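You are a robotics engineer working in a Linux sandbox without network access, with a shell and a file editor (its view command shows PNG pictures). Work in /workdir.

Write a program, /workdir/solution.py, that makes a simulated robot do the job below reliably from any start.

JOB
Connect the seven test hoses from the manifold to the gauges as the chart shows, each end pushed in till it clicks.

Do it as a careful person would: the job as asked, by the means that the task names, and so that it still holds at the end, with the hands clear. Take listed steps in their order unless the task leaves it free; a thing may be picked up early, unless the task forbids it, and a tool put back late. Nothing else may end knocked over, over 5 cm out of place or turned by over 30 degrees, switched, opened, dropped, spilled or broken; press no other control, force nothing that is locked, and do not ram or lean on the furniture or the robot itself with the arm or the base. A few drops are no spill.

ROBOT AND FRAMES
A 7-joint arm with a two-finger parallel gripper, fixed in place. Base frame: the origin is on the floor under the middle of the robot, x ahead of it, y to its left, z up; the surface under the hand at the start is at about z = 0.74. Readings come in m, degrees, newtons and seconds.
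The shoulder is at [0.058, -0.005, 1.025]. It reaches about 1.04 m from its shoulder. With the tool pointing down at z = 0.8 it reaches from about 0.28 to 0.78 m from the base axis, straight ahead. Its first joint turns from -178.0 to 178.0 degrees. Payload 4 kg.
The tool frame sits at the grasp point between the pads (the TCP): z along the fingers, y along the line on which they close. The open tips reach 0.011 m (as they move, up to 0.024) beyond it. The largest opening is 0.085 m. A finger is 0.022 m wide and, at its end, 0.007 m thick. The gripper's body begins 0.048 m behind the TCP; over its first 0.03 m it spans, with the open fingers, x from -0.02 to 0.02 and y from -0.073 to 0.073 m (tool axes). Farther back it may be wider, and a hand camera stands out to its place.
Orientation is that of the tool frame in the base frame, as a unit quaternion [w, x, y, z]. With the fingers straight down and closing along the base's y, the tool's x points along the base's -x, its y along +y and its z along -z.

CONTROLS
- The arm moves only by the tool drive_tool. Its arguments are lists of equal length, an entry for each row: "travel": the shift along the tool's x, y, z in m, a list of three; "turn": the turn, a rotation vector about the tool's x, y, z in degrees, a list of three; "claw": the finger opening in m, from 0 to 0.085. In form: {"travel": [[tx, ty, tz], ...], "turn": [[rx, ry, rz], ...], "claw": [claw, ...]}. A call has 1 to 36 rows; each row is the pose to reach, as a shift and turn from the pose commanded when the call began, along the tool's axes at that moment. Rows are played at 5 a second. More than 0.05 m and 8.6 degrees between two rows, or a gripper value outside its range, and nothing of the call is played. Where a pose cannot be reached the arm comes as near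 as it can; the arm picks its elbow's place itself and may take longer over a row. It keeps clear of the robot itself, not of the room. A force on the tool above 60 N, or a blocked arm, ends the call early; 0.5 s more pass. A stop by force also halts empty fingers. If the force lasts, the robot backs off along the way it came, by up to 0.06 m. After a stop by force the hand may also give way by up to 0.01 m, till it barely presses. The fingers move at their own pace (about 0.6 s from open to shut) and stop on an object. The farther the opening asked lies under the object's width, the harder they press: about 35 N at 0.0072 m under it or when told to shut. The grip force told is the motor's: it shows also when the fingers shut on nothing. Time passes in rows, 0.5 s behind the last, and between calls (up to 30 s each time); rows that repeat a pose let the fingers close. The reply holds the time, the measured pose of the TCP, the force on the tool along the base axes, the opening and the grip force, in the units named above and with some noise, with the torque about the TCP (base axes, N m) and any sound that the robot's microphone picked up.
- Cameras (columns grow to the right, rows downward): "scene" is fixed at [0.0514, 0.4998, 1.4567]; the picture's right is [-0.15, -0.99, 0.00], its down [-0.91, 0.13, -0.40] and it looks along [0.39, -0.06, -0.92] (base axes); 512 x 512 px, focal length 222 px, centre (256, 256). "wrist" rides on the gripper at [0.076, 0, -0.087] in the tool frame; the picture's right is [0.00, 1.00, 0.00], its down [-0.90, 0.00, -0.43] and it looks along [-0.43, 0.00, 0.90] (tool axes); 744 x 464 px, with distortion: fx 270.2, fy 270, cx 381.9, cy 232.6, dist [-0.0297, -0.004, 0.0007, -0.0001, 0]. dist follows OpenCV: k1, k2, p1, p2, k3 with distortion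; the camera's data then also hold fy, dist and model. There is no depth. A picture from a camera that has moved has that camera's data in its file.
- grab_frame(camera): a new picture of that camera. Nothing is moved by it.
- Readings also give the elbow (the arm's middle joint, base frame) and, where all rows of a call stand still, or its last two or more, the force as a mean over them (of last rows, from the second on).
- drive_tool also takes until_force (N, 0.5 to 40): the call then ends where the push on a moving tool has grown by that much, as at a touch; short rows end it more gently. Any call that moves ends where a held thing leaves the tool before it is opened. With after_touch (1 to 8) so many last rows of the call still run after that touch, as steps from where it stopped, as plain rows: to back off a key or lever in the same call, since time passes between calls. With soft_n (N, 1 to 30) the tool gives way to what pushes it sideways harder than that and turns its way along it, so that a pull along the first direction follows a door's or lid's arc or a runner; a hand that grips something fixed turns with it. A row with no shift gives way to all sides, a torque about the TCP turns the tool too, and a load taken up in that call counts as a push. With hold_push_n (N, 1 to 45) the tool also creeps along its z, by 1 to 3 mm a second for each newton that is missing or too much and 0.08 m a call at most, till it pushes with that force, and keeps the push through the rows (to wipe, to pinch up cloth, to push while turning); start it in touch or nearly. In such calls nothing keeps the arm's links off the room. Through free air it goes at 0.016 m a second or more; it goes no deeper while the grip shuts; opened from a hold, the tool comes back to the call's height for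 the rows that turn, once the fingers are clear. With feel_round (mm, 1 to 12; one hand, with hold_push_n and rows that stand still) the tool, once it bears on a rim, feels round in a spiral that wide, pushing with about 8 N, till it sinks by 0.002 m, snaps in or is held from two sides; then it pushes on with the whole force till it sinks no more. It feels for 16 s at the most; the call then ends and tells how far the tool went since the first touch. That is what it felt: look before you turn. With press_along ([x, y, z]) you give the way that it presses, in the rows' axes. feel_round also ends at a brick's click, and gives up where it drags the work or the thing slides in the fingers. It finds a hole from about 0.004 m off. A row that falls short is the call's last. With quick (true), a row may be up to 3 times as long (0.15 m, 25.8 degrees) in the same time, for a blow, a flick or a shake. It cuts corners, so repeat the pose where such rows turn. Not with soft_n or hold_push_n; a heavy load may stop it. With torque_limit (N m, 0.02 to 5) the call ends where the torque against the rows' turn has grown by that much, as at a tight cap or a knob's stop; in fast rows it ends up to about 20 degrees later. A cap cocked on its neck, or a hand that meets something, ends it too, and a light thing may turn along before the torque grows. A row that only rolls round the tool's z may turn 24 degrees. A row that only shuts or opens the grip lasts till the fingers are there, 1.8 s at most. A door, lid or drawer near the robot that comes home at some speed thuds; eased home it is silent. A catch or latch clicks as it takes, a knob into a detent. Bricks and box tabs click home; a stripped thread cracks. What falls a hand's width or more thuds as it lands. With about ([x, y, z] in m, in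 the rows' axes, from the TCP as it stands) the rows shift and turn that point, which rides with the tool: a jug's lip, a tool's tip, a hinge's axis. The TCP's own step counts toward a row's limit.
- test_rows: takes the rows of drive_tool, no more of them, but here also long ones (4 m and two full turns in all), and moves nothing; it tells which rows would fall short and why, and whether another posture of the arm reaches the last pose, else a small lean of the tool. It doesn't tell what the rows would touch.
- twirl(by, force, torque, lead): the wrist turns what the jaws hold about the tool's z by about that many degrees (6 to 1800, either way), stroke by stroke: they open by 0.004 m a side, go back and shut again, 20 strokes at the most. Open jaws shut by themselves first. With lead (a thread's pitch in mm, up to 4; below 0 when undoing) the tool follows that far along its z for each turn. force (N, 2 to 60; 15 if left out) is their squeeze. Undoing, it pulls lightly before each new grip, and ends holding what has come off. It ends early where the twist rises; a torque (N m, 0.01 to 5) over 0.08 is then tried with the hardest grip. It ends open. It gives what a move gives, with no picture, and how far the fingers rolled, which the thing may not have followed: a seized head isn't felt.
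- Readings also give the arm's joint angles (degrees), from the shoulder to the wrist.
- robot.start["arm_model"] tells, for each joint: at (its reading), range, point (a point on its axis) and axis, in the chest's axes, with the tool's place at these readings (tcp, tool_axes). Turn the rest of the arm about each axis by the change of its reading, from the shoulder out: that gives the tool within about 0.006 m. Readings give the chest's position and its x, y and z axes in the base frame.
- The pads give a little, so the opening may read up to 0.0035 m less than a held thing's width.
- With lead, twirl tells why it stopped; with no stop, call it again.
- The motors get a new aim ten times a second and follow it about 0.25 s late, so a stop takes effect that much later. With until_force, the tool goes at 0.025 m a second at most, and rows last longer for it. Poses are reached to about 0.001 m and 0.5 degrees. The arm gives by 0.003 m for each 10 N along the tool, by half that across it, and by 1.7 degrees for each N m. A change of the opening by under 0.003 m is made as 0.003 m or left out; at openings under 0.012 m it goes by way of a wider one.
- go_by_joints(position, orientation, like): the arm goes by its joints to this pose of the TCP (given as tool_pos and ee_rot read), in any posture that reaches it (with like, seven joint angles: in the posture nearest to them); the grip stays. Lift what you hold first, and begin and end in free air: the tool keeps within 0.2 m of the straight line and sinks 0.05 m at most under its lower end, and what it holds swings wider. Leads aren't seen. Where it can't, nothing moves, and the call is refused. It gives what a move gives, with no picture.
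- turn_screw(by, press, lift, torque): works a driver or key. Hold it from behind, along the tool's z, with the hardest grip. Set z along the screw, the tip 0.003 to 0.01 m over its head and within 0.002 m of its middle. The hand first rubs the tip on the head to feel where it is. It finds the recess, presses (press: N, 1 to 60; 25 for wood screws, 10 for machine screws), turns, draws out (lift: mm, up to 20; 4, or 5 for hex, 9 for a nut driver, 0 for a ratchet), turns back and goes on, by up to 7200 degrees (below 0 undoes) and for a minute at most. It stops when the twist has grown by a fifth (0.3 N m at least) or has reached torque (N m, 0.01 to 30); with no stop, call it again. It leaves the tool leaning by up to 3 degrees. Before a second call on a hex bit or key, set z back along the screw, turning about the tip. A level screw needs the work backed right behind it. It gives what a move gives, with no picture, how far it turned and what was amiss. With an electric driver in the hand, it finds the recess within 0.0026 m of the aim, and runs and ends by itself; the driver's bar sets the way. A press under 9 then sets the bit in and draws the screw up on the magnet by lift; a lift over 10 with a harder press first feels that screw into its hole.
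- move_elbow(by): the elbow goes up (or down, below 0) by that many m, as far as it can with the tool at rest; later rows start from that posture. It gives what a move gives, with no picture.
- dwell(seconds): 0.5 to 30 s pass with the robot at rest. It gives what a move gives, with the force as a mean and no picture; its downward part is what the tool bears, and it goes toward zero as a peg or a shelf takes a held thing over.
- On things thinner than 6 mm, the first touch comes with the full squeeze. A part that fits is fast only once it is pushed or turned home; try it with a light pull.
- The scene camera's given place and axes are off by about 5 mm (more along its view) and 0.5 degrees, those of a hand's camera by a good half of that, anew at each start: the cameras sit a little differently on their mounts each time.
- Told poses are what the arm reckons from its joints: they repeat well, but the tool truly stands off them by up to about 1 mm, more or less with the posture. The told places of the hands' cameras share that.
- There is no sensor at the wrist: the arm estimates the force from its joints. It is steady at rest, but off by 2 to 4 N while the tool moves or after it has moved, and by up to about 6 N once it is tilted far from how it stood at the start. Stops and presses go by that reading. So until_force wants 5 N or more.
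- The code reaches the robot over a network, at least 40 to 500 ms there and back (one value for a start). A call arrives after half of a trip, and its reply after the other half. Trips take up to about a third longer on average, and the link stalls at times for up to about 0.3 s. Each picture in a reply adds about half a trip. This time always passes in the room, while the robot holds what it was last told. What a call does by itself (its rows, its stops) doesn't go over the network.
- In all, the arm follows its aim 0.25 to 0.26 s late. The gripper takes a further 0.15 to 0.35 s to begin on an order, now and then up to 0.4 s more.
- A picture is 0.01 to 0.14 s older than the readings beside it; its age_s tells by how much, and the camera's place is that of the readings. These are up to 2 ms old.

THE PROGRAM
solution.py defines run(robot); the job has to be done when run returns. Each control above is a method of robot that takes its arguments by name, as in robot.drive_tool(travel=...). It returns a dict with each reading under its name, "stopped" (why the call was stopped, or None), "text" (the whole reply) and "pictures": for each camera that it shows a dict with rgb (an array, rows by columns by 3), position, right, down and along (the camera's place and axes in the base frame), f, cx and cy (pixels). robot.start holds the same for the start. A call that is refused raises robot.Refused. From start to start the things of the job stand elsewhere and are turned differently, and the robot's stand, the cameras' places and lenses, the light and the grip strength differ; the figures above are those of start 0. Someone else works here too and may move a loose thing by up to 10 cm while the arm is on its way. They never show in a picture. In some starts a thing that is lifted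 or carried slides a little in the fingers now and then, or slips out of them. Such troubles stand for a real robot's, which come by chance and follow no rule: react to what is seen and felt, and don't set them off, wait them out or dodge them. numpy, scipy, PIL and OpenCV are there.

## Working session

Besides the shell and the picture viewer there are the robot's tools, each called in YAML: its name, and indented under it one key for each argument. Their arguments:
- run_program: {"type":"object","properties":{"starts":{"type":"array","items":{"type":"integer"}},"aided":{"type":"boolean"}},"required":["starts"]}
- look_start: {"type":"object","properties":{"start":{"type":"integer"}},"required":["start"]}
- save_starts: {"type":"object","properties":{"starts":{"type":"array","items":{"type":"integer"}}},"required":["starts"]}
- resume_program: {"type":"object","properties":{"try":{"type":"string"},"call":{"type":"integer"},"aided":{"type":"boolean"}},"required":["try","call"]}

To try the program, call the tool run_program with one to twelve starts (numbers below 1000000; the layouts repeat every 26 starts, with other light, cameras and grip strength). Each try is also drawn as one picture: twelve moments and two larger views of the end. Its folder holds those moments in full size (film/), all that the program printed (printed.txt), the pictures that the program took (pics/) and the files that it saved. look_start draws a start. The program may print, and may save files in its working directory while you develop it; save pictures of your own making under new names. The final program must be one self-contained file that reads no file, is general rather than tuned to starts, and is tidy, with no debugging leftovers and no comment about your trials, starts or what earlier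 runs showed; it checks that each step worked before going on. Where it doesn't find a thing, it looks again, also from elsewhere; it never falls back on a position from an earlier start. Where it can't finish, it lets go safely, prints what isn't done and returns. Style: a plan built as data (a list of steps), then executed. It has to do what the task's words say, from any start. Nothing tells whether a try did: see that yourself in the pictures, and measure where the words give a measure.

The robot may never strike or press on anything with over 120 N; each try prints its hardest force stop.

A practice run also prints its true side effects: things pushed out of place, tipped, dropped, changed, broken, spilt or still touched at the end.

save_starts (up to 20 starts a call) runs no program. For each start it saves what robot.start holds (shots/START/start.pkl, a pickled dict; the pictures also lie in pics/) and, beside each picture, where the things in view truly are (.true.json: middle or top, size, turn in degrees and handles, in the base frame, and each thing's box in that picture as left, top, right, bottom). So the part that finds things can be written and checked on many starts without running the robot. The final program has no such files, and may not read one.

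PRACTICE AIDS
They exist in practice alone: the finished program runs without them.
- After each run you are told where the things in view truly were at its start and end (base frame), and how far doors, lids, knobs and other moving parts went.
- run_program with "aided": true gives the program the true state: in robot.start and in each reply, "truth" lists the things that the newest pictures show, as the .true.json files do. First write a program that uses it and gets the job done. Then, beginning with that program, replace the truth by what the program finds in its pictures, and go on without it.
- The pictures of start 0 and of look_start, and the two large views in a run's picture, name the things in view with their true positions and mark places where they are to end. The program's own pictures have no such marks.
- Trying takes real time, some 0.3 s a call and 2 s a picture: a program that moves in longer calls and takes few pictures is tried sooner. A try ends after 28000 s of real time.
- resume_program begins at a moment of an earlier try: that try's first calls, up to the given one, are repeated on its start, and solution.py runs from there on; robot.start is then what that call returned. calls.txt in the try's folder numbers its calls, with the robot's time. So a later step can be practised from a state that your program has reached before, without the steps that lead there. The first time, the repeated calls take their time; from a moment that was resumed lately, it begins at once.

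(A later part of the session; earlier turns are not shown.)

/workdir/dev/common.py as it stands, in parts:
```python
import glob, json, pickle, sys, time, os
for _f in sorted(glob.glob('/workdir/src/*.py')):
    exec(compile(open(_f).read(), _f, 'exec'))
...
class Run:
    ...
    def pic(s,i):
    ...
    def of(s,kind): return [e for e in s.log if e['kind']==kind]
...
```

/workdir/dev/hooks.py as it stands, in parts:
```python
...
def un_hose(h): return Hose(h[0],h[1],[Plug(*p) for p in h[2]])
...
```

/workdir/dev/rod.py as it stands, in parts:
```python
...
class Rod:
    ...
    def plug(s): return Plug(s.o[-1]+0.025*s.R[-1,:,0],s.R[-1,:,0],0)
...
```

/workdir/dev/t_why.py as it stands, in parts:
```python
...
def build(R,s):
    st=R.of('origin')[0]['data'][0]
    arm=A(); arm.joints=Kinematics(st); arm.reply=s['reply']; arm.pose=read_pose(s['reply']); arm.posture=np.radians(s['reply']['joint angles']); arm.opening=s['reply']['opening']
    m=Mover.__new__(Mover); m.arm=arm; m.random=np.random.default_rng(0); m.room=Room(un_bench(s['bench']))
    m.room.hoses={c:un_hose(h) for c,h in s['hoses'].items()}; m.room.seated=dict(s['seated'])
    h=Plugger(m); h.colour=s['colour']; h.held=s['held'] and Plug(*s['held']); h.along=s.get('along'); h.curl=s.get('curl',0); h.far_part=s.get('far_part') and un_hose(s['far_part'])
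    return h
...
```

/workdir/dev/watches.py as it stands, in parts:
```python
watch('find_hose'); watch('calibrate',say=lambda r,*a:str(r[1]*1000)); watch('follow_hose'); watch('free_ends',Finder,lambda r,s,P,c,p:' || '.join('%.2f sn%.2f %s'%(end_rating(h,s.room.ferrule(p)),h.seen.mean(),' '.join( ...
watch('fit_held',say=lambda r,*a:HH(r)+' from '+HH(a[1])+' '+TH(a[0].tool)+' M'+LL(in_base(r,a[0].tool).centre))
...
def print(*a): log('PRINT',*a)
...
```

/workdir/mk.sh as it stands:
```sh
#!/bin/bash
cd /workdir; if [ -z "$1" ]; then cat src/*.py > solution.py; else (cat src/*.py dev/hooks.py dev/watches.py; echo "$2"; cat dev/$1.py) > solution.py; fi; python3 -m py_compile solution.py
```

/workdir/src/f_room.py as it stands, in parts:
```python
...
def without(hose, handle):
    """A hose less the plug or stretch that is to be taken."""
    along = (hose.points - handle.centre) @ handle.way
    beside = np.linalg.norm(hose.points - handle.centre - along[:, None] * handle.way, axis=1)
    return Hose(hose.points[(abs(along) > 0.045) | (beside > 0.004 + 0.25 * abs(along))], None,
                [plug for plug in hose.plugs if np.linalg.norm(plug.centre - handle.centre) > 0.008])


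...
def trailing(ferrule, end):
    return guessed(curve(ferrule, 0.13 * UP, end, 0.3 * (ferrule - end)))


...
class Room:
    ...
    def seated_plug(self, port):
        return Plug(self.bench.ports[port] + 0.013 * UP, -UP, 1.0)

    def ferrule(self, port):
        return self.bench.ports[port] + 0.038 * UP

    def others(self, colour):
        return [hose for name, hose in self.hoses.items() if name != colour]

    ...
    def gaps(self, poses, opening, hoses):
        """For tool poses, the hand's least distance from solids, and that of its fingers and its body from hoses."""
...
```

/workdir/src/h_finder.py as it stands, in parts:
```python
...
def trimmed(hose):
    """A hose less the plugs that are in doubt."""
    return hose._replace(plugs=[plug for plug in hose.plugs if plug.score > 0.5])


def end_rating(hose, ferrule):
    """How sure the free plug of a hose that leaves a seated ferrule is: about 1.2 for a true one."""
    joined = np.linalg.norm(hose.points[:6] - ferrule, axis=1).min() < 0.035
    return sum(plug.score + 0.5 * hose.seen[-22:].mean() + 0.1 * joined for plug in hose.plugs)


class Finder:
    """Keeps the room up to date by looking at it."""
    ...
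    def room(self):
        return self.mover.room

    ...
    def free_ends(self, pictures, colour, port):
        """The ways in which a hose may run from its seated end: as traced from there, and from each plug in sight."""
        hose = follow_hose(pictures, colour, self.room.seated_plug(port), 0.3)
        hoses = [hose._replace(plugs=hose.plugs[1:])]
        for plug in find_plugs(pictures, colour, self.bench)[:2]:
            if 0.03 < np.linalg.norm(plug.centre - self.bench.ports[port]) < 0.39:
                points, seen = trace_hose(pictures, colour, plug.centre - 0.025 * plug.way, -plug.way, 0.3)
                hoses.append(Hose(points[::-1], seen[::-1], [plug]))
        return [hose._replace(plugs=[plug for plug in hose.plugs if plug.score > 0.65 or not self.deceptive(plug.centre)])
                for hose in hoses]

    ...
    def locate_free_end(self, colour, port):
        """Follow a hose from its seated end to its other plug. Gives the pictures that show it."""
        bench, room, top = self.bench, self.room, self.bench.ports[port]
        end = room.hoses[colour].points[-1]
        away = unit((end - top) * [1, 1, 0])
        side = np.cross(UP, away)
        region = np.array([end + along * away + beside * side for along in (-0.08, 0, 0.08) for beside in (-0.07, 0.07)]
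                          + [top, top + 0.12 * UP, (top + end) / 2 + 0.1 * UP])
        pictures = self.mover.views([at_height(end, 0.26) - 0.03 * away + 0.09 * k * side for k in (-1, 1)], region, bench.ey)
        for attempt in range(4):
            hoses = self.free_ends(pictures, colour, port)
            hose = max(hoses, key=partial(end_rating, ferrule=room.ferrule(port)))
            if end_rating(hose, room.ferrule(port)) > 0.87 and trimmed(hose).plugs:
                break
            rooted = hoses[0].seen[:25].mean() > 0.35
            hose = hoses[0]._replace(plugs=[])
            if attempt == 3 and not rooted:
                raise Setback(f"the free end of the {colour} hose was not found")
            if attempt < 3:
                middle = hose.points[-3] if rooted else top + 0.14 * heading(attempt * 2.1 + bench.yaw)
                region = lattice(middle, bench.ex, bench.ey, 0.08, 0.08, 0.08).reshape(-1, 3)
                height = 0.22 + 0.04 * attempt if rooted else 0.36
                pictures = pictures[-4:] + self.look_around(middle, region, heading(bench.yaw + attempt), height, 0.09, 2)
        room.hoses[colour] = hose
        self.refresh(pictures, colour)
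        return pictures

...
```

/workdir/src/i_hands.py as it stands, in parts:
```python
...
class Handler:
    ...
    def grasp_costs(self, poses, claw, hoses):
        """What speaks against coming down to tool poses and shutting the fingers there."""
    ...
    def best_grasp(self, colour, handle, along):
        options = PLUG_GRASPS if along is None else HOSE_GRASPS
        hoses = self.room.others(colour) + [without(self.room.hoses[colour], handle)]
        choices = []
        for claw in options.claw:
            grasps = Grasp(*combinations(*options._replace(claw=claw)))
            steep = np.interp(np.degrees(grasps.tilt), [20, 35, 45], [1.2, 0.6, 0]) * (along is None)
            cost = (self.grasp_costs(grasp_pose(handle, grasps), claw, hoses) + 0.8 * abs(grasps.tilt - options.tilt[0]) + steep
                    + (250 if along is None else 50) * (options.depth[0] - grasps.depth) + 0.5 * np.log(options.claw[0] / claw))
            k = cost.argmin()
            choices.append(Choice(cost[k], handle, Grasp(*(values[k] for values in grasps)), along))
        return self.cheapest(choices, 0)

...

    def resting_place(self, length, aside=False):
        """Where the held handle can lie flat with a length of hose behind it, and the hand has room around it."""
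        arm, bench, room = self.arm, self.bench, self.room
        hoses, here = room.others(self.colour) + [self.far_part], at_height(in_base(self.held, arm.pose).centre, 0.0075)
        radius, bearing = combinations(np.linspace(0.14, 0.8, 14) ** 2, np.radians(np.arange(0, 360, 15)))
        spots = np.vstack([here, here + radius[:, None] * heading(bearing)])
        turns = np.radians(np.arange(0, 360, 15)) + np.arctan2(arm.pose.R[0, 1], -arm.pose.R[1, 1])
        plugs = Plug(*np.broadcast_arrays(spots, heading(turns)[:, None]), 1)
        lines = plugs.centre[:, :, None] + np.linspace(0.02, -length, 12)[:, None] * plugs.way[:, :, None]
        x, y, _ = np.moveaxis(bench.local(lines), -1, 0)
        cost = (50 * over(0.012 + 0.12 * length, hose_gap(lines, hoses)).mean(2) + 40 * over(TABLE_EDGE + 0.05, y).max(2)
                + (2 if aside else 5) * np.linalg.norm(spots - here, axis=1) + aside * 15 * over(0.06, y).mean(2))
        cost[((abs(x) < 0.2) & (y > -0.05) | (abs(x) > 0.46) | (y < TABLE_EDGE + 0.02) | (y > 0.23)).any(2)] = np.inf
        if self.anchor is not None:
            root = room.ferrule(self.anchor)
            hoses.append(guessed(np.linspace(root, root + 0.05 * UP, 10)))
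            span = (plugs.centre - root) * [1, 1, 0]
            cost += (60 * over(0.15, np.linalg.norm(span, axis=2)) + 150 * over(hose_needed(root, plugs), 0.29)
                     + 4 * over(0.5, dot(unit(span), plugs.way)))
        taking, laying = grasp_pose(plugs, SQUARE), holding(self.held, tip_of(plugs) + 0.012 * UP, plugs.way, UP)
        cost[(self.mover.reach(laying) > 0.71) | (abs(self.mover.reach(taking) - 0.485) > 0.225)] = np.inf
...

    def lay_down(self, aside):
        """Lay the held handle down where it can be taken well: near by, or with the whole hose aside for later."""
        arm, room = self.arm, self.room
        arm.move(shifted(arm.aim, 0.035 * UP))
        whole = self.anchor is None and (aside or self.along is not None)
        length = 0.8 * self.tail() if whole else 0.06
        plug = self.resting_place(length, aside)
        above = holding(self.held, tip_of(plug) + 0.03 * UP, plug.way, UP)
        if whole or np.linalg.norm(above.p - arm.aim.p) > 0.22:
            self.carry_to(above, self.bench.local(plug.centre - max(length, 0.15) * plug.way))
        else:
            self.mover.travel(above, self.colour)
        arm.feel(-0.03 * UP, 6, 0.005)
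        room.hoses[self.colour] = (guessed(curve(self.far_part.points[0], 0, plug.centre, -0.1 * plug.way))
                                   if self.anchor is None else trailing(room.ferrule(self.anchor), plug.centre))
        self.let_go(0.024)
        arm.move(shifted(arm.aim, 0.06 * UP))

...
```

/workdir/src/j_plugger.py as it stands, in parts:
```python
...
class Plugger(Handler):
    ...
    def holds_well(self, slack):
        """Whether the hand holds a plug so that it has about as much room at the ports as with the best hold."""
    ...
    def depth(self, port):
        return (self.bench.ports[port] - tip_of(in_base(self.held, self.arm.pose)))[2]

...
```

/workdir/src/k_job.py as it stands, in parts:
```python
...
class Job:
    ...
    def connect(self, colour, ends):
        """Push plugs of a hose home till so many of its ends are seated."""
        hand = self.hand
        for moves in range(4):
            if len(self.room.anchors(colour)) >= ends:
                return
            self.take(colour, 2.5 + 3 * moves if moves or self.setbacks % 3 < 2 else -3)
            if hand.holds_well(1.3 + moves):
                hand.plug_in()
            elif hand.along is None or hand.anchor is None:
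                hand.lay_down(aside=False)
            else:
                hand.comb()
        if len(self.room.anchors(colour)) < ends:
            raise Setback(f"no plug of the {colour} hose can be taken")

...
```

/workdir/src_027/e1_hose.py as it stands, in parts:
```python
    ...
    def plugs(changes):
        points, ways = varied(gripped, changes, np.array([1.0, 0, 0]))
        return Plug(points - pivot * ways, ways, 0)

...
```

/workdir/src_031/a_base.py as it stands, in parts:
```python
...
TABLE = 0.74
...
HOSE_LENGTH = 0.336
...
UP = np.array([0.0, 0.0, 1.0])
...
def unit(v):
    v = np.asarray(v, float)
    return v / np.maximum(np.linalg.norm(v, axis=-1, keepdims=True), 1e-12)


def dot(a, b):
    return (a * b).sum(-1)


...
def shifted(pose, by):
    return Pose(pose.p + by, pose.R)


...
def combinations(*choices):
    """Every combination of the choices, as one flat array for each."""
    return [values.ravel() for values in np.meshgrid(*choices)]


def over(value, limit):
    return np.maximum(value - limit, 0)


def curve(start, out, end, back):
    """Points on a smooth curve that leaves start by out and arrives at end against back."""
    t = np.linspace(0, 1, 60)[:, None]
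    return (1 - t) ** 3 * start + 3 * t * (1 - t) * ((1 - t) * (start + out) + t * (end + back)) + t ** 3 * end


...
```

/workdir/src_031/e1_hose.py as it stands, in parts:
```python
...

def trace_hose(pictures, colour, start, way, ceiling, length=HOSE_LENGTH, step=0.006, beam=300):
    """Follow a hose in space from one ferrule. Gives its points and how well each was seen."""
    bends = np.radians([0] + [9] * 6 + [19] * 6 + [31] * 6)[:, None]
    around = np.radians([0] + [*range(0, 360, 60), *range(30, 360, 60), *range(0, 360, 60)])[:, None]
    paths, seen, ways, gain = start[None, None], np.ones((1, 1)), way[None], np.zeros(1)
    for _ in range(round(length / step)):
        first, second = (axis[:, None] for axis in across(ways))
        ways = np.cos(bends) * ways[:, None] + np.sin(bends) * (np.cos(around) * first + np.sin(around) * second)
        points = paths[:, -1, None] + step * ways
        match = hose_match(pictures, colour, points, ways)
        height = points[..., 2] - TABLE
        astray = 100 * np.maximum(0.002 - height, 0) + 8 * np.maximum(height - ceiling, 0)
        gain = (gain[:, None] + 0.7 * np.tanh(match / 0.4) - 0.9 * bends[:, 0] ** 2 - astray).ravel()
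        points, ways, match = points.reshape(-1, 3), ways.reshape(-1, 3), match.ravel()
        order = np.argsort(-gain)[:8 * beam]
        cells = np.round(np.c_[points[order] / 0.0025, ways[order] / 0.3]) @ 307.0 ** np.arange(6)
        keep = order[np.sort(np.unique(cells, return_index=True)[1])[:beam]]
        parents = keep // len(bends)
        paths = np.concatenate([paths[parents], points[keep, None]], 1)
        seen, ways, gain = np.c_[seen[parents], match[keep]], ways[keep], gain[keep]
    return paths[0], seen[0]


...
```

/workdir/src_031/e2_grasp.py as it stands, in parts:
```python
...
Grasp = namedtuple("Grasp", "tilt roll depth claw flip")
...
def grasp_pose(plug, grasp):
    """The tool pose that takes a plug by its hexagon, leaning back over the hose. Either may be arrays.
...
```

```bash
cd /workdir && python3 - <<'E'
import re
def sub(f,a,b,n=1):
    s=open(f).read(); assert s.count(a)>=1,(f,a); open(f,'w').write(s.replace(a,b) if n==0 else s.replace(a,b,n))
sub('src/e1_hose.py','''def trace_hose(pictures, colour, start, way, ceiling, length=HOSE_LENGTH, step=0.006, beam=300):
    """Follow a hose in space from one ferrule. Gives its points and how well each was seen."""''','''def trace_hose(pictures, colour, start, way, ceiling, goal=None, step=0.006, beam=300):
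    """Follow a hose in space from one ferrule, perhaps to a known upright one. Gives its points and how well each showed."""''')
sub('src/e1_hose.py','''    for _ in range(round(length / step)):
''','''    for left in np.arange(round(HOSE_LENGTH / step))[::-1] * step:
''')
sub('src/e1_hose.py','''        astray = 100 * np.maximum(0.002 - height, 0) + 8 * np.maximum(height - ceiling, 0)
''','''        astray = 100 * over(0.002, height) + 8 * over(height, ceiling)
        if goal is not None:
            to_goal = goal + min(left, 0.05) * UP - points
            detour = 0.02 * (1 - dot(unit(to_goal), ways)) * (left > 0.06)
            astray += 15 * over(np.linalg.norm(to_goal, axis=-1) + detour, over(left, 0.05) + 0.005)
''')
sub('src/h_finder.py','''def end_rating(hose, ferrule):
    """How sure the free plug of a hose that leaves a seated ferrule is: about 1.2 for a true one."""
    joined = np.linalg.norm(hose.points[:6] - ferrule, axis=1).min() < 0.035
    return sum(plug.score + 0.5 * hose.seen[-22:].mean() + 0.1 * joined for plug in hose.plugs)
''','''def end_rating(hose):
    """How sure the free plug of a hose that is seated at one end is: about 1.2 for a true one."""
    return sum(plug.score + 0.4 * hose.seen[-22:].mean() + 0.25 * hose.seen.mean() for plug in hose.plugs)
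''')
sub('src/h_finder.py','self.room.seated_plug(port), 0.3)','self.room.seated_plug(port), 0.19)')
sub('src/h_finder.py','-plug.way, 0.3)','-plug.way, 0.19, self.room.ferrule(port))')
sub('src/h_finder.py','''            hose = max(hoses, key=partial(end_rating, ferrule=room.ferrule(port)))
            if end_rating(hose, room.ferrule(port)) > 0.87''','''            hose = max(hoses, key=end_rating)
            if end_rating(hose) > 0.87''')
sub('dev/watches.py','end_rating(h,s.room.ferrule(p))','end_rating(h)')
E
cat > dev/t_ends.py <<'E'
exec(open('/workdir/dev/t_why.py').read().split("if __name__")[0])
for n in sys.argv[1:]:
    R=Run(n)
    for e in R.of('free_ends'):
        s=[x for x in R.of('state') if x['call']<=e['call']][-1]['state']
        h=build(R,s); F=Finder(h.mover); P=[R.pic(i) for i in e['args'][0]]; c,port=e['args'][1:]; b=h.bench
        T=[np.array(t['centre']) for p in e['args'][0] for t in (R.meta[p[1]]['truth'] or []) if t['name']==f'{c} hose plug']
        T=[t for t in T if np.linalg.norm(t-b.ports[port])>0.03]
        def d(hs,old):
            o=[]
            for q in hs:
                if q.plugs:
                    j=np.linalg.norm(q.points[:6]-h.room.ferrule(port),axis=1).min()
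                    r=q.plugs[0].score+0.5*q.seen[-22:].mean()+0.1*(j<0.035) if old else end_rating(q)
                    o.append('%.2f(s%.2f sn%.2f j%d top%d e%s)'%(r,q.plugs[0].score,q.seen.mean(),j*1000,(q.points[:,2].max()-TABLE)*1000,int(min(np.linalg.norm(t-q.plugs[0].centre) for t in T)*1000) if T else '?'))
            return ' '.join(o)
        print(n[4:],e['call'],c,len(P),'OLD',d([un_hose(x) for x in e['result']],1)); print('                   NEW',d(F.free_ends(P,c,port),0),flush=True)
E
export OMP_NUM_THREADS=1 OPENBLAS_NUM_THREADS=1; python3 dev/t_ends.py 030_start8 030_start5 030_start11 030_start10 > /tmp/a.txt & python3 dev/t_ends.py 030_start7 030_start13 030_start3 030_start9 030_start19 > /tmp/b.txt; wait; cat /tmp/a.txt /tmp/b.txt | cut -c1-170
```

```text
start8 110 black 2 OLD 0.82(s0.47 sn0.53 j0 top105 e?) 0.80(s0.53 sn0.48 j269 top280 e?)
                   NEW 0.81(s0.47 sn0.53 j0 top105 e?) 0.85(s0.53 sn0.44 j15 top116 e?)
start8 115 black 4 OLD 1.06(s0.69 sn0.57 j0 top104 e?) 1.08(s0.69 sn0.58 j2 top104 e?) 0.70(s0.50 sn0.40 j142 top157 e?)
                   NEW 1.05(s0.69 sn0.57 j0 top104 e?) 1.04(s0.69 sn0.49 j5 top105 e?) 0.75(s0.50 sn0.32 j2 top122 e?)
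start8 132 black 2 OLD 1.00(s0.67 sn0.53 j0 top100 e?) 0.99(s0.65 sn0.54 j6 top101 e?) 0.73(s0.53 sn0.33 j388 top48 e?)
                   NEW 0.98(s0.67 sn0.53 j0 top100 e?) 0.94(s0.65 sn0.40 j27 top117 e?) 0.76(s0.53 sn0.31 j5 top118 e?)
start8 148 black 2 OLD 1.03(s0.70 sn0.50 j0 top103 e?) 1.03(s0.69 sn0.51 j5 top101 e?) 0.71(s0.54 sn0.36 j251 top273 e?)
                   NEW 1.01(s0.70 sn0.50 j0 top103 e?) 0.98(s0.69 sn0.41 j4 top107 e?) 0.81(s0.54 sn0.43 j10 top106 e?)
start8 166 black 2 OLD 0.60(s0.30 sn0.50 j0 top105 e?) 0.88(s0.63 sn0.43 j275 top258 e?)
                   NEW 0.58(s0.30 sn0.50 j0 top105 e?) 0.94(s0.63 sn0.43 j16 top116 e?)
start5 84 black 2 OLD 0.58(s0.30 sn0.50 j0 top311 e?) 0.97(s0.71 sn0.44 j267 top60 e?)
                   NEW 0.52(s0.25 sn0.50 j0 top251 e?) 1.05(s0.71 sn0.52 j1 top128 e?)
start5 111 black 2 OLD 0.59(s0.29 sn0.49 j0 top301 e?) 1.01(s0.72 sn0.52 j92 top149 e?)
                   NEW 1.07(s0.72 sn0.51 j5 top108 e?)
start5 128 black 2 OLD 0.42(s0.20 sn0.43 j0 top105 e?) 1.00(s0.71 sn0.41 j53 top37 e?)
                   NEW 0.40(s0.20 sn0.43 j0 top105 e?) 1.06(s0.71 sn0.47 j2 top148 e?)
start5 146 black 2 OLD 1.04(s0.70 sn0.56 j0 top103 e?) 1.06(s0.69 sn0.57 j3 top104 e?)
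                   NEW 1.04(s0.70 sn0.56 j0 top103 e?) 1.02(s0.69 sn0.54 j2 top107 e?)
start5 163 black 2 OLD 0.61(s0.32 sn0.46 j0 top292 e?) 1.07(s0.77 sn0.48 j128 top194 e?)
                   NEW 0.25(s0.00 sn0.45 j0 top251 e?) 1.13(s0.77 sn0.51 j12 top123 e?)
start5 181 black 2 OLD 1.06(s0.72 sn0.52 j0 top105 e?) 1.02(s0.72 sn0.49 j139 top202 e?)
                   NEW 1.04(s0.72 sn0.52 j0 top105 e?) 1.09(s0.72 sn0.52 j4 top108 e?)
start5 254 black 2 OLD 0.61(s0.32 sn0.49 j0 top319 e?) 1.01(s0.75 sn0.35 j265 top34 e?)
                   NEW 0.56(s0.25 sn0.52 j0 top251 e?) 1.07(s0.75 sn0.47 j14 top118 e?)
start5 272 black 2 OLD 1.06(s0.67 sn0.61 j0 top135 e?) 1.07(s0.67 sn0.62 j1 top134 e?)
                   NEW 1.05(s0.67 sn0.61 j0 top135 e?) 1.03(s0.67 sn0.54 j5 top126 e?)
start11 85 red 2 OLD 0.58(s0.30 sn0.51 j0 top302 e323) 0.81(s0.49 sn0.51 j298 top310 e53) 0.80(s0.47 sn0.49 j300 top300 e70)
                   NEW 0.89(s0.49 sn0.62 j73 top155 e53) 0.89(s0.47 sn0.63 j68 top161 e70)
start11 89 red 4 OLD 0.78(s0.40 sn0.65 j0 top99 e196) 0.92(s0.49 sn0.57 j26 top118 e147) 0.86(s0.49 sn0.64 j104 top54 e54)
                   NEW 0.78(s0.40 sn0.65 j0 top99 e196) 0.89(s0.49 sn0.54 j59 top125 e147) 0.94(s0.49 sn0.61 j55 top126 e54)
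start11 94 red 6 OLD 1.31(s0.81 sn0.75 j0 top98 e1) 0.90(s0.46 sn0.64 j10 top102 e52) 0.61(s0.45 sn0.47 j79 top78 e71)
                   NEW 1.31(s0.81 sn0.75 j0 top98 e1) 0.88(s0.46 sn0.58 j60 top161 e52) 0.65(s0.45 sn0.30 j1 top109 e71)
start11 169 red 2 OLD 0.91(s0.48 sn0.63 j0 top109 e50) 1.30(s0.87 sn0.64 j19 top95 e2) 0.86(s0.55 sn0.62 j80 top88 e54)
                   NEW 0.90(s0.48 sn0.63 j0 top109 e50) 1.27(s0.87 sn0.51 j18 top115 e2) 0.92(s0.55 sn0.51 j53 top138 e54)
start11 187 red 2 OLD 1.24(s0.84 sn0.62 j16 top94 e2) 0.83(s0.59 sn0.45 j232 top290 e48)
                   NEW 0.78(s0.52 sn0.44 j0 top189 e47) 1.21(s0.84 sn0.51 j1 top118 e2) 0.89(s0.59 sn0.45 j1 top168 e48)
start11 205 red 2 OLD 0.90(s0.48 sn0.67 j0 top96 e47) 1.25(s0.86 sn0.46 j13 top130 e1) 0.85(s0.53 sn0.56 j204 top175 e119)
                   NEW 0.90(s0.48 sn0.67 j0 top96 e47) 1.16(s0.86 sn0.44 j9 top118 e1) 0.86(s0.53 sn0.47 j8 top145 e119)
start11 265 red 2 OLD 
                   NEW 0.42(s0.23 sn0.41 j0 top256 e51)
start11 269 red 4 OLD 0.76(s0.40 sn0.52 j0 top317 e240)
                   NEW 0.89(s0.55 sn0.52 j0 top191 e116)
start11 273 red 6 OLD 0.60(s0.32 sn0.49 j0 top103 e57) 0.62(s0.47 sn0.39 j39 top140 e4)
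                   NEW 0.58(s0.32 sn0.49 j0 top103 e57) 0.64(s0.47 sn0.30 j8 top125 e4)
start11 277 red 6 OLD 1.02(s0.67 sn0.66 j0 top104 e0) 1.03(s0.67 sn0.66 j8 top103 e0)
                   NEW 1.04(s0.67 sn0.66 j0 top104 e0) 1.00(s0.67 sn0.57 j5 top105 e0)
start10 151 white 2 OLD 0.49(s0.24 sn0.46 j0 top103 e301) 1.08(s0.73 sn0.50 j111 top20 e1)
                   NEW 0.47(s0.24 sn0.46 j0 top103 e301) 1.10(s0.73 sn0.48 j1 top104 e1)
start10 242 black 2 OLD 0.68(s0.35 sn0.52 j0 top244 e?) 1.05(s0.74 sn0.55 j229 top249 e?) 0.86(s0.57 sn0.37 j220 top167 e?)
                   NEW 0.78(s0.46 sn0.52 j0 top110 e?) 1.09(s0.74 sn0.45 j5 top116 e?) 0.84(s0.57 sn0.35 j4 top114 e?)
start7 91 white 2 OLD 0.65(s0.36 sn0.44 j0 top266 e261) 1.02(s0.72 sn0.51 j208 top221 e1) 0.73(s0.49 sn0.48 j251 top258 e92)
                   NEW 0.74(s0.45 sn0.47 j0 top216 e149) 1.06(s0.72 sn0.40 j15 top131 e1) 0.75(s0.49 sn0.34 j17 top136 e92)
start7 193 black 2 OLD 0.58(s0.28 sn0.47 j0 top295 e?) 0.64(s0.43 sn0.37 j261 top228 e?)
                   NEW 0.85(s0.54 sn0.49 j0 top226 e?) 0.61(s0.43 sn0.26 j7 top119 e?)
start7 197 black 4 OLD 0.68(s0.37 sn0.57 j0 top102 e?) 0.75(s0.53 sn0.24 j258 top76 e?)
                   NEW 0.68(s0.37 sn0.57 j0 top102 e?) 0.66(s0.53 sn0.12 j10 top123 e?)
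start7 201 black 6 OLD 0.61(s0.32 sn0.58 j0 top101 e113) 0.75(s0.53 sn0.25 j252 top76 e397)
                   NEW 0.61(s0.32 sn0.58 j0 top101 e113) 0.66(s0.53 sn0.13 j2 top124 e397)
start7 205 black 6 OLD 0.64(s0.34 sn0.57 j0 top102 e109)
                   NEW 0.64(s0.34 sn0.57 j0 top102 e109)
start7 223 black 2 OLD 0.96(s0.58 sn0.59 j0 top108 e?) 1.01(s0.62 sn0.60 j22 top101 e?) 0.71(s0.48 sn0.36 j361 top300 e?)
                   NEW 0.95(s0.58 sn0.59 j0 top108 e?) 0.96(s0.62 sn0.46 j2 top115 e?) 0.74(s0.48 sn0.42 j19 top156 e?)
start13 122 black 2 OLD 0.94(s0.59 sn0.54 j0 top102 e?) 0.98(s0.69 sn0.53 j98 top51 e?) 0.70(s0.49 sn0.36 j41 top158 e?)
                   NEW 0.92(s0.59 sn0.54 j0 top102 e?) 1.04(s0.69 sn0.50 j55 top139 e?) 0.77(s0.49 sn0.44 j13 top118 e?)
start13 215 white 2 OLD 0.82(s0.46 sn0.52 j0 top106 e290) 1.03(s0.66 sn0.55 j14 top110 e0)
                   NEW 0.80(s0.46 sn0.52 j0 top106 e290) 1.01(s0.66 sn0.54 j14 top114 e0)
start3 88 yellow 2 OLD 1.15(s0.82 sn0.58 j105 top56 e1) 0.76(s0.52 sn0.46 j108 top61 e107)
                   NEW 0.76(s0.46 sn0.52 j0 top207 e168) 1.15(s0.82 sn0.29 j6 top126 e1) 0.82(s0.52 sn0.43 j17 top118 e107)
start3 228 black 2 OLD 0.55(s0.26 sn0.45 j0 top306 e?) 0.95(s0.71 sn0.47 j241 top64 e?)
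                   NEW 0.35(s0.12 sn0.42 j0 top250 e?) 1.02(s0.71 sn0.47 j19 top118 e?)
start9 86 white 2 OLD 0.69(s0.38 sn0.39 j0 top228 e204) 1.06(s0.72 sn0.57 j230 top227 e1) 0.76(s0.48 sn0.46 j139 top196 e377)
                   NEW 0.68(s0.40 sn0.40 j0 top194 e161) 1.09(s0.72 sn0.41 j11 top128 e1) 0.80(s0.48 sn0.39 j12 top137 e377)
start9 228 white 2 OLD 0.74(s0.39 sn0.53 j0 top227 e163) 1.00(s0.65 sn0.63 j44 top111 e1)
                   NEW 0.84(s0.50 sn0.55 j0 top137 e146) 1.09(s0.65 sn0.61 j3 top119 e1)
start19 81 white 2 OLD 0.76(s0.63 sn0.14 j293 top30 e1)
                   NEW 0.80(s0.50 sn0.49 j0 top226 e98) 0.78(s0.63 sn0.20 j31 top114 e1)
start19 85 white 4 OLD 0.55(s0.33 sn0.38 j0 top111 e231) 0.95(s0.66 sn0.51 j236 top73 e1) 0.62(s0.43 sn0.43 j135 top172 e52)
                   NEW 0.47(s0.28 sn0.38 j0 top111 e249) 0.99(s0.66 sn0.39 j4 top122 e1) 0.64(s0.43 sn0.27 j11 top143 e52)
start19 103 white 2 OLD 1.20(s0.76 sn0.64 j0 top105 e2) 1.21(s0.76 sn0.65 j5 top105 e2)
                   NEW 1.19(s0.76 sn0.64 j0 top105 e2) 1.19(s0.76 sn0.63 j3 top106 e2)
start19 122 white 2 OLD 1.16(s0.71 sn0.64 j0 top108 e1) 1.16(s0.71 sn0.65 j4 top108 e0) 0.90(s0.45 sn0.62 j12 top108 e39)
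                   NEW 1.15(s0.71 sn0.64 j0 top108 e1) 1.15(s0.71 sn0.64 j5 top109 e0) 0.87(s0.45 sn0.55 j51 top127 e39)
start19 225 black 2 OLD 0.66(s0.35 sn0.52 j0 top277 e?) 0.93(s0.61 sn0.56 j252 top257 e?) 0.70(s0.44 sn0.37 j335 top47 e?)
                   NEW 0.82(s0.49 sn0.54 j0 top227 e?) 1.00(s0.61 sn0.52 j3 top109 e?) 0.71(s0.44 sn0.32 j2 top117 e?)
```

```bash
cd /workdir && cat > dev/sub.py <<'E'
def sub(f,a,b,n=1):
    f=f if '/' in f else [g for g in __import__('glob').glob('/workdir/src/*.py') if g.split('/')[-1].startswith(f)][0]
    s=open(f).read(); assert s.count(a)>=1,(f,a); open(f,'w').write(s.replace(a,b) if n==0 else s.replace(a,b,n))
E
python3 - <<'E'
exec(open('dev/sub.py').read())
sub('e1','goal + min(left, 0.05) * UP','goal + min(left, 0.018) * UP')
sub('e1','(left > 0.06)','(left > 0.03)')
sub('e1','over(left, 0.05) + 0.005','over(left, 0.018) + 0.008')
sub('h','seated_plug(port), 0.19)','seated_plug(port), 0.13)')
sub('h','-plug.way, 0.19,','-plug.way, 0.13,')
sub('f','curve(ferrule, 0.13 * UP, end','curve(ferrule, 0.09 * UP, end')
sub('i','''        hoses = self.room.others(colour) + [without(self.room.hoses[colour], handle)]
        choices = []
        for claw in options.claw:
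            grasps = Grasp(*combinations(*options._replace(claw=claw)))
            steep = np.interp(np.degrees(grasps.tilt), [20, 35, 45], [1.2, 0.6, 0]) * (along is None)
            cost = (self.grasp_costs(grasp_pose(handle, grasps), claw, hoses) + 0.8 * abs(grasps.tilt - options.tilt[0]) + steep
                    + (250 if along is None else 50) * (options.depth[0] - grasps.depth) + 0.5 * np.log(options.claw[0] / claw))
''','''        hoses, own, choices = self.room.others(colour), without(self.room.hoses[colour], handle), []
        for claw in options.claw:
            grasps = Grasp(*combinations(*options._replace(claw=claw)))
            poses = grasp_pose(handle, grasps)
            _, fingers, body = np.min([self.room.gaps(shifted(poses, rise * UP), claw, [own]) for rise in (0, 0.015)], 0)
            steep = np.interp(np.degrees(grasps.tilt), [20, 35, 45], [1.6, 0.5, 0]) * (along is None)
            cost = (self.grasp_costs(poses, claw, hoses) + 500 * over(0.004, fingers) + np.minimum(40 * over(0.005, body), 1)
                    + 0.8 * abs(grasps.tilt - options.tilt[0]) + steep + 0.5 * np.log(options.claw[0] / claw)
                    + (250 if along is None else 50) * (options.depth[0] - grasps.depth))
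''')
E
export OMP_NUM_THREADS=1 OPENBLAS_NUM_THREADS=1; python3 dev/t_ends.py 030_start8 030_start5 030_start11 030_start10 > /tmp/a.txt & python3 dev/t_ends.py 030_start7 030_start13 030_start3 030_start9 030_start19 > /tmp/b.txt; wait; cat /tmp/a.txt /tmp/b.txt | sed 's/OLD.*//' | paste - - | sed 's/  */ /g' | cut -c1-170
```

```text
start8 110 black 2 	 NEW 0.85(s0.52 sn0.53 j0 top105 e?) 0.85(s0.53 sn0.41 j10 top125 e?)
start8 115 black 4 	 NEW 1.05(s0.69 sn0.57 j0 top104 e?) 1.07(s0.69 sn0.58 j2 top104 e?) 0.74(s0.50 sn0.31 j5 top126 e?)
start8 132 black 2 	 NEW 0.98(s0.67 sn0.53 j0 top100 e?) 0.98(s0.65 sn0.54 j6 top101 e?) 0.75(s0.53 sn0.30 j7 top123 e?)
start8 148 black 2 	 NEW 1.01(s0.70 sn0.50 j0 top103 e?) 1.01(s0.69 sn0.51 j5 top101 e?) 0.75(s0.54 sn0.30 j9 top119 e?)
start8 166 black 2 	 NEW 0.58(s0.30 sn0.50 j0 top105 e?) 0.93(s0.63 sn0.39 j3 top120 e?)
start5 84 black 2 	 NEW 0.87(s0.53 sn0.55 j0 top134 e?) 1.05(s0.71 sn0.52 j5 top125 e?)
start5 111 black 2 	 NEW 1.07(s0.72 sn0.49 j8 top100 e?)
start5 128 black 2 	 NEW 0.40(s0.20 sn0.43 j0 top105 e?) 1.06(s0.71 sn0.47 j13 top98 e?)
start5 146 black 2 	 NEW 1.04(s0.70 sn0.56 j0 top103 e?) 1.05(s0.69 sn0.57 j3 top104 e?)
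start5 163 black 2 	 NEW 0.68(s0.39 sn0.49 j0 top275 e?) 1.13(s0.77 sn0.49 j11 top128 e?)
start5 181 black 2 	 NEW 1.01(s0.70 sn0.51 j0 top105 e?) 1.09(s0.72 sn0.52 j1 top105 e?)
start5 254 black 2 	 NEW 0.67(s0.39 sn0.48 j0 top114 e?) 1.07(s0.75 sn0.43 j9 top107 e?)
start5 272 black 2 	 NEW 1.00(s0.65 sn0.60 j0 top133 e?) 1.06(s0.67 sn0.62 j4 top134 e?)
start11 85 red 2 	 NEW 0.79(s0.44 sn0.55 j0 top102 e184) 0.91(s0.49 sn0.63 j68 top157 e53) 0.89(s0.47 sn0.63 j66 top159 e70)
start11 89 red 4 	 NEW 0.78(s0.40 sn0.65 j0 top99 e196) 0.90(s0.49 sn0.57 j25 top117 e147) 0.94(s0.49 sn0.61 j20 top108 e54)
start11 94 red 6 	 NEW 1.31(s0.81 sn0.75 j0 top98 e1) 0.89(s0.46 sn0.65 j10 top101 e52) 0.66(s0.45 sn0.34 j14 top100 e71)
start11 169 red 2 	 NEW 0.85(s0.45 sn0.62 j0 top109 e55) 1.30(s0.87 sn0.64 j17 top99 e2) 0.94(s0.55 sn0.55 j19 top96 e54)
start11 187 red 2 	 NEW 0.70(s0.34 sn0.47 j0 top139 e19) 1.24(s0.84 sn0.62 j17 top108 e2) 0.89(s0.59 sn0.44 j2 top150 e48)
start11 205 red 2 	 NEW 0.90(s0.48 sn0.67 j0 top96 e47) 1.20(s0.86 sn0.46 j8 top121 e1) 0.90(s0.53 sn0.38 j37 top93 e119)
start11 265 red 2 	 NEW 0.46(s0.26 sn0.42 j0 top257 e105)
start11 269 red 4 	 NEW 0.81(s0.47 sn0.52 j0 top179 e169)
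start11 273 red 6 	 NEW 0.58(s0.32 sn0.49 j0 top103 e57) 0.67(s0.47 sn0.32 j20 top132 e4)
start11 277 red 6 	 NEW 1.04(s0.67 sn0.66 j0 top104 e0) 1.04(s0.67 sn0.65 j5 top103 e0)
start10 151 white 2 	 NEW 0.47(s0.24 sn0.46 j0 top103 e301) 1.16(s0.73 sn0.59 j2 top102 e1)
start10 242 black 2 	 NEW 0.78(s0.46 sn0.52 j0 top110 e?) 1.12(s0.74 sn0.53 j7 top111 e?) 0.85(s0.57 sn0.29 j5 top88 e?)
start7 91 white 2 	 NEW 0.80(s0.49 sn0.48 j0 top230 e148) 1.07(s0.72 sn0.42 j9 top123 e1) 0.77(s0.49 sn0.36 j8 top117 e92)
start7 193 black 2 	 NEW 0.77(s0.41 sn0.52 j0 top139 e?) 0.65(s0.43 sn0.34 j20 top98 e?)
start7 197 black 4 	 NEW 0.68(s0.37 sn0.57 j0 top102 e?) 0.69(s0.53 sn0.17 j9 top93 e?)
start7 201 black 6 	 NEW 0.61(s0.32 sn0.58 j0 top101 e113) 0.70(s0.53 sn0.18 j13 top94 e397)
start7 205 black 6 	 NEW 0.64(s0.34 sn0.57 j0 top102 e109)
start7 223 black 2 	 NEW 0.98(s0.62 sn0.60 j0 top108 e?) 1.00(s0.62 sn0.59 j2 top105 e?) 0.74(s0.48 sn0.42 j7 top153 e?)
start13 122 black 2 	 NEW 0.92(s0.59 sn0.54 j0 top102 e?) 1.05(s0.69 sn0.51 j12 top93 e?) 0.76(s0.49 sn0.42 j13 top125 e?)
start13 215 white 2 	 NEW 0.80(s0.46 sn0.52 j0 top106 e290) 1.01(s0.66 sn0.55 j13 top111 e0)
start3 88 yellow 2 	 NEW 0.71(s0.41 sn0.52 j0 top217 e137) 1.20(s0.82 sn0.49 j61 top118 e1) 0.81(s0.52 sn0.42 j20 top108 e107)
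start3 228 black 2 	 NEW 0.70(s0.37 sn0.50 j0 top120 e?) 1.02(s0.71 sn0.47 j1 top121 e?)
start9 86 white 2 	 NEW 0.67(s0.39 sn0.39 j0 top130 e107) 1.12(s0.72 sn0.50 j12 top108 e1) 0.80(s0.48 sn0.39 j2 top139 e377)
start9 228 white 2 	 NEW 0.90(s0.48 sn0.61 j0 top138 e46) 1.09(s0.65 sn0.62 j2 top116 e1)
start19 81 white 2 	 NEW 0.78(s0.49 sn0.48 j0 top224 e96) 0.78(s0.63 sn0.19 j13 top96 e1)
start19 85 white 4 	 NEW 0.47(s0.28 sn0.38 j0 top111 e249) 1.00(s0.66 sn0.41 j21 top98 e1) 0.65(s0.43 sn0.30 j20 top132 e52)
start19 103 white 2 	 NEW 1.19(s0.76 sn0.64 j0 top105 e2) 1.20(s0.76 sn0.65 j5 top105 e2)
start19 122 white 2 	 NEW 1.15(s0.71 sn0.64 j0 top108 e1) 1.16(s0.71 sn0.65 j4 top108 e0) 0.89(s0.45 sn0.62 j8 top108 e39)
start19 225 black 2 	 NEW 0.85(s0.52 sn0.54 j0 top228 e?) 1.00(s0.61 sn0.53 j6 top122 e?) 0.71(s0.44 sn0.29 j16 top99 e?)
```

```bash
cd /workdir && python3 - <<'E'
exec(open('dev/sub.py').read())
sub('h','''            if end_rating(hose) > 0.87 and trimmed(hose).plugs:''','''            if end_rating(hose) > 0.87 and hose.plugs[0].score > 0.6 - 0.03 * attempt:''')
sub('i','def resting_place(self, length, aside=False):','def resting_place(self, length, aside, chance):')
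sub('i','''        cost[((abs(x) < 0.2) & (y > -0.05) |''','''        cost += chance * self.random.random(len(spots))
        cost[((abs(x) < 0.2) & (y > -0.05) |''')
sub('i','def lay_down(self, aside):','def lay_down(self, aside=False, chance=0):')
sub('i','self.resting_place(length, aside)','self.resting_place(length, aside, chance)')
sub('k','''                hand.lay_down(aside=False)
            else:''','''                hand.lay_down(chance=3 * (moves + self.setbacks))
            else:''')
sub('k','hand.lay_down(aside=False)','hand.lay_down()')
E
export OMP_NUM_THREADS=1 OPENBLAS_NUM_THREADS=1; (python3 dev/fake.py 015_start2; python3 dev/fake.py 016_start20;  python3 dev/fake.py 016_start0) 2>&1 | tail -5 & (python3 dev/fake.py 016_start12; python3 dev/fake.py 016_start18; python3 dev/fake.py 016_start25) 2>&1 | tail -5; wait; for r in 015_start2 016_start{0,12,18,20,25}; do echo $r $(grep -c "holds_well.*False" /tmp/fake$r/log.txt); grep -E "SETBACK|PRINT|FAILED|Error|File" /tmp/fake$r/log.txt | cut -c1-150 | head -20; done
```

```text
seated 14 t 989.9 calls 475
seated 14 t 925.4 calls 448
seated 14 t 1064.5 calls 507
seated 14 t 1207.1 calls 580
seated 14 t 1029.6 calls 495
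seated 14 t 934.3 calls 451
015_start2 1
016_start0 4
016_start12 7
PRINT plug in one end of the green hose: no plug of the green hose can be taken
016_start18 3
016_start20 0
016_start25 0
```

```bash
cd /workdir && grep -E "=====|grasp|resting|holds" /tmp/fake016_start12/log.txt | cut -c1-150 | grep -A22 "one end of the green" | head -40; ./mk.sh full "TMAX=2300"
```

```text
===== 391 t=810 plug in one end of the green hose
< 395 plug_grasp 0.2s cost 3.6 (-215.3 154.0 7.5) az16 el0 s0.82 tilt 10 roll -8 depth 0.0 claw 28 flip 1
< 395 hose_grasp 0.5s cost inf (-274.1 141.2 3.8) az169 el-3 s0.00 tilt 0 roll 0 depth 14.0 claw 45 flip 1 along 0.036
< 400 holds_well 0.0s False
< 401 resting_place 0.3s (-230.0 97.6 7.5) az46 el0 s1.00
< 409 plug_grasp 0.2s cost 3.3 (-230.0 97.6 7.5) az-65 el0 s0.80 tilt -10 roll 0 depth 0.0 claw 28 flip 1
< 415 holds_well 0.0s False
< 416 resting_place 0.4s (-229.7 61.2 7.5) az40 el0 s1.00
< 426 plug_grasp 0.2s cost 3.2 (-229.7 61.2 7.5) az-68 el0 s0.80 tilt 0 roll 0 depth 0.0 claw 28 flip 1
< 431 holds_well 0.0s False
< 432 resting_place 0.3s (-312.1 38.5 7.5) az37 el0 s1.00
< 440 plug_grasp 0.2s cost 2.4 (-312.1 38.5 7.5) az-87 el0 s0.80 tilt 0 roll 0 depth 0.0 claw 28 flip 1
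< 445 holds_well 0.0s False
< 446 resting_place 0.3s (-268.9 -35.2 7.5) az168 el0 s1.00
< 456 plug_grasp 0.2s cost 0.8 (-315.3 235.9 7.5) az100 el0 s0.80 tilt 35 roll 0 depth 0.0 claw 28 flip 1
< 461 holds_well 0.2s True
===== 485 t=1008 plug in both ends of the green hose
< 490 plug_grasp 0.1s cost 0.9 (-229.6 -85.4 7.5) az-160 el0 s0.80 tilt 35 roll 0 depth 0.0 claw 28 flip 1
< 495 holds_well 0.1s True
===== 516 t=1076 clear the way for the blue hose
===== 516 t=1076 plug in one end of the blue hose
< 520 plug_grasp 0.2s cost 0.0 (-470.6 -85.9 7.5) az-155 el0 s0.80 tilt 56 roll 0 depth 0.0 claw 28 flip 1
< 525 holds_well 0.2s True
```

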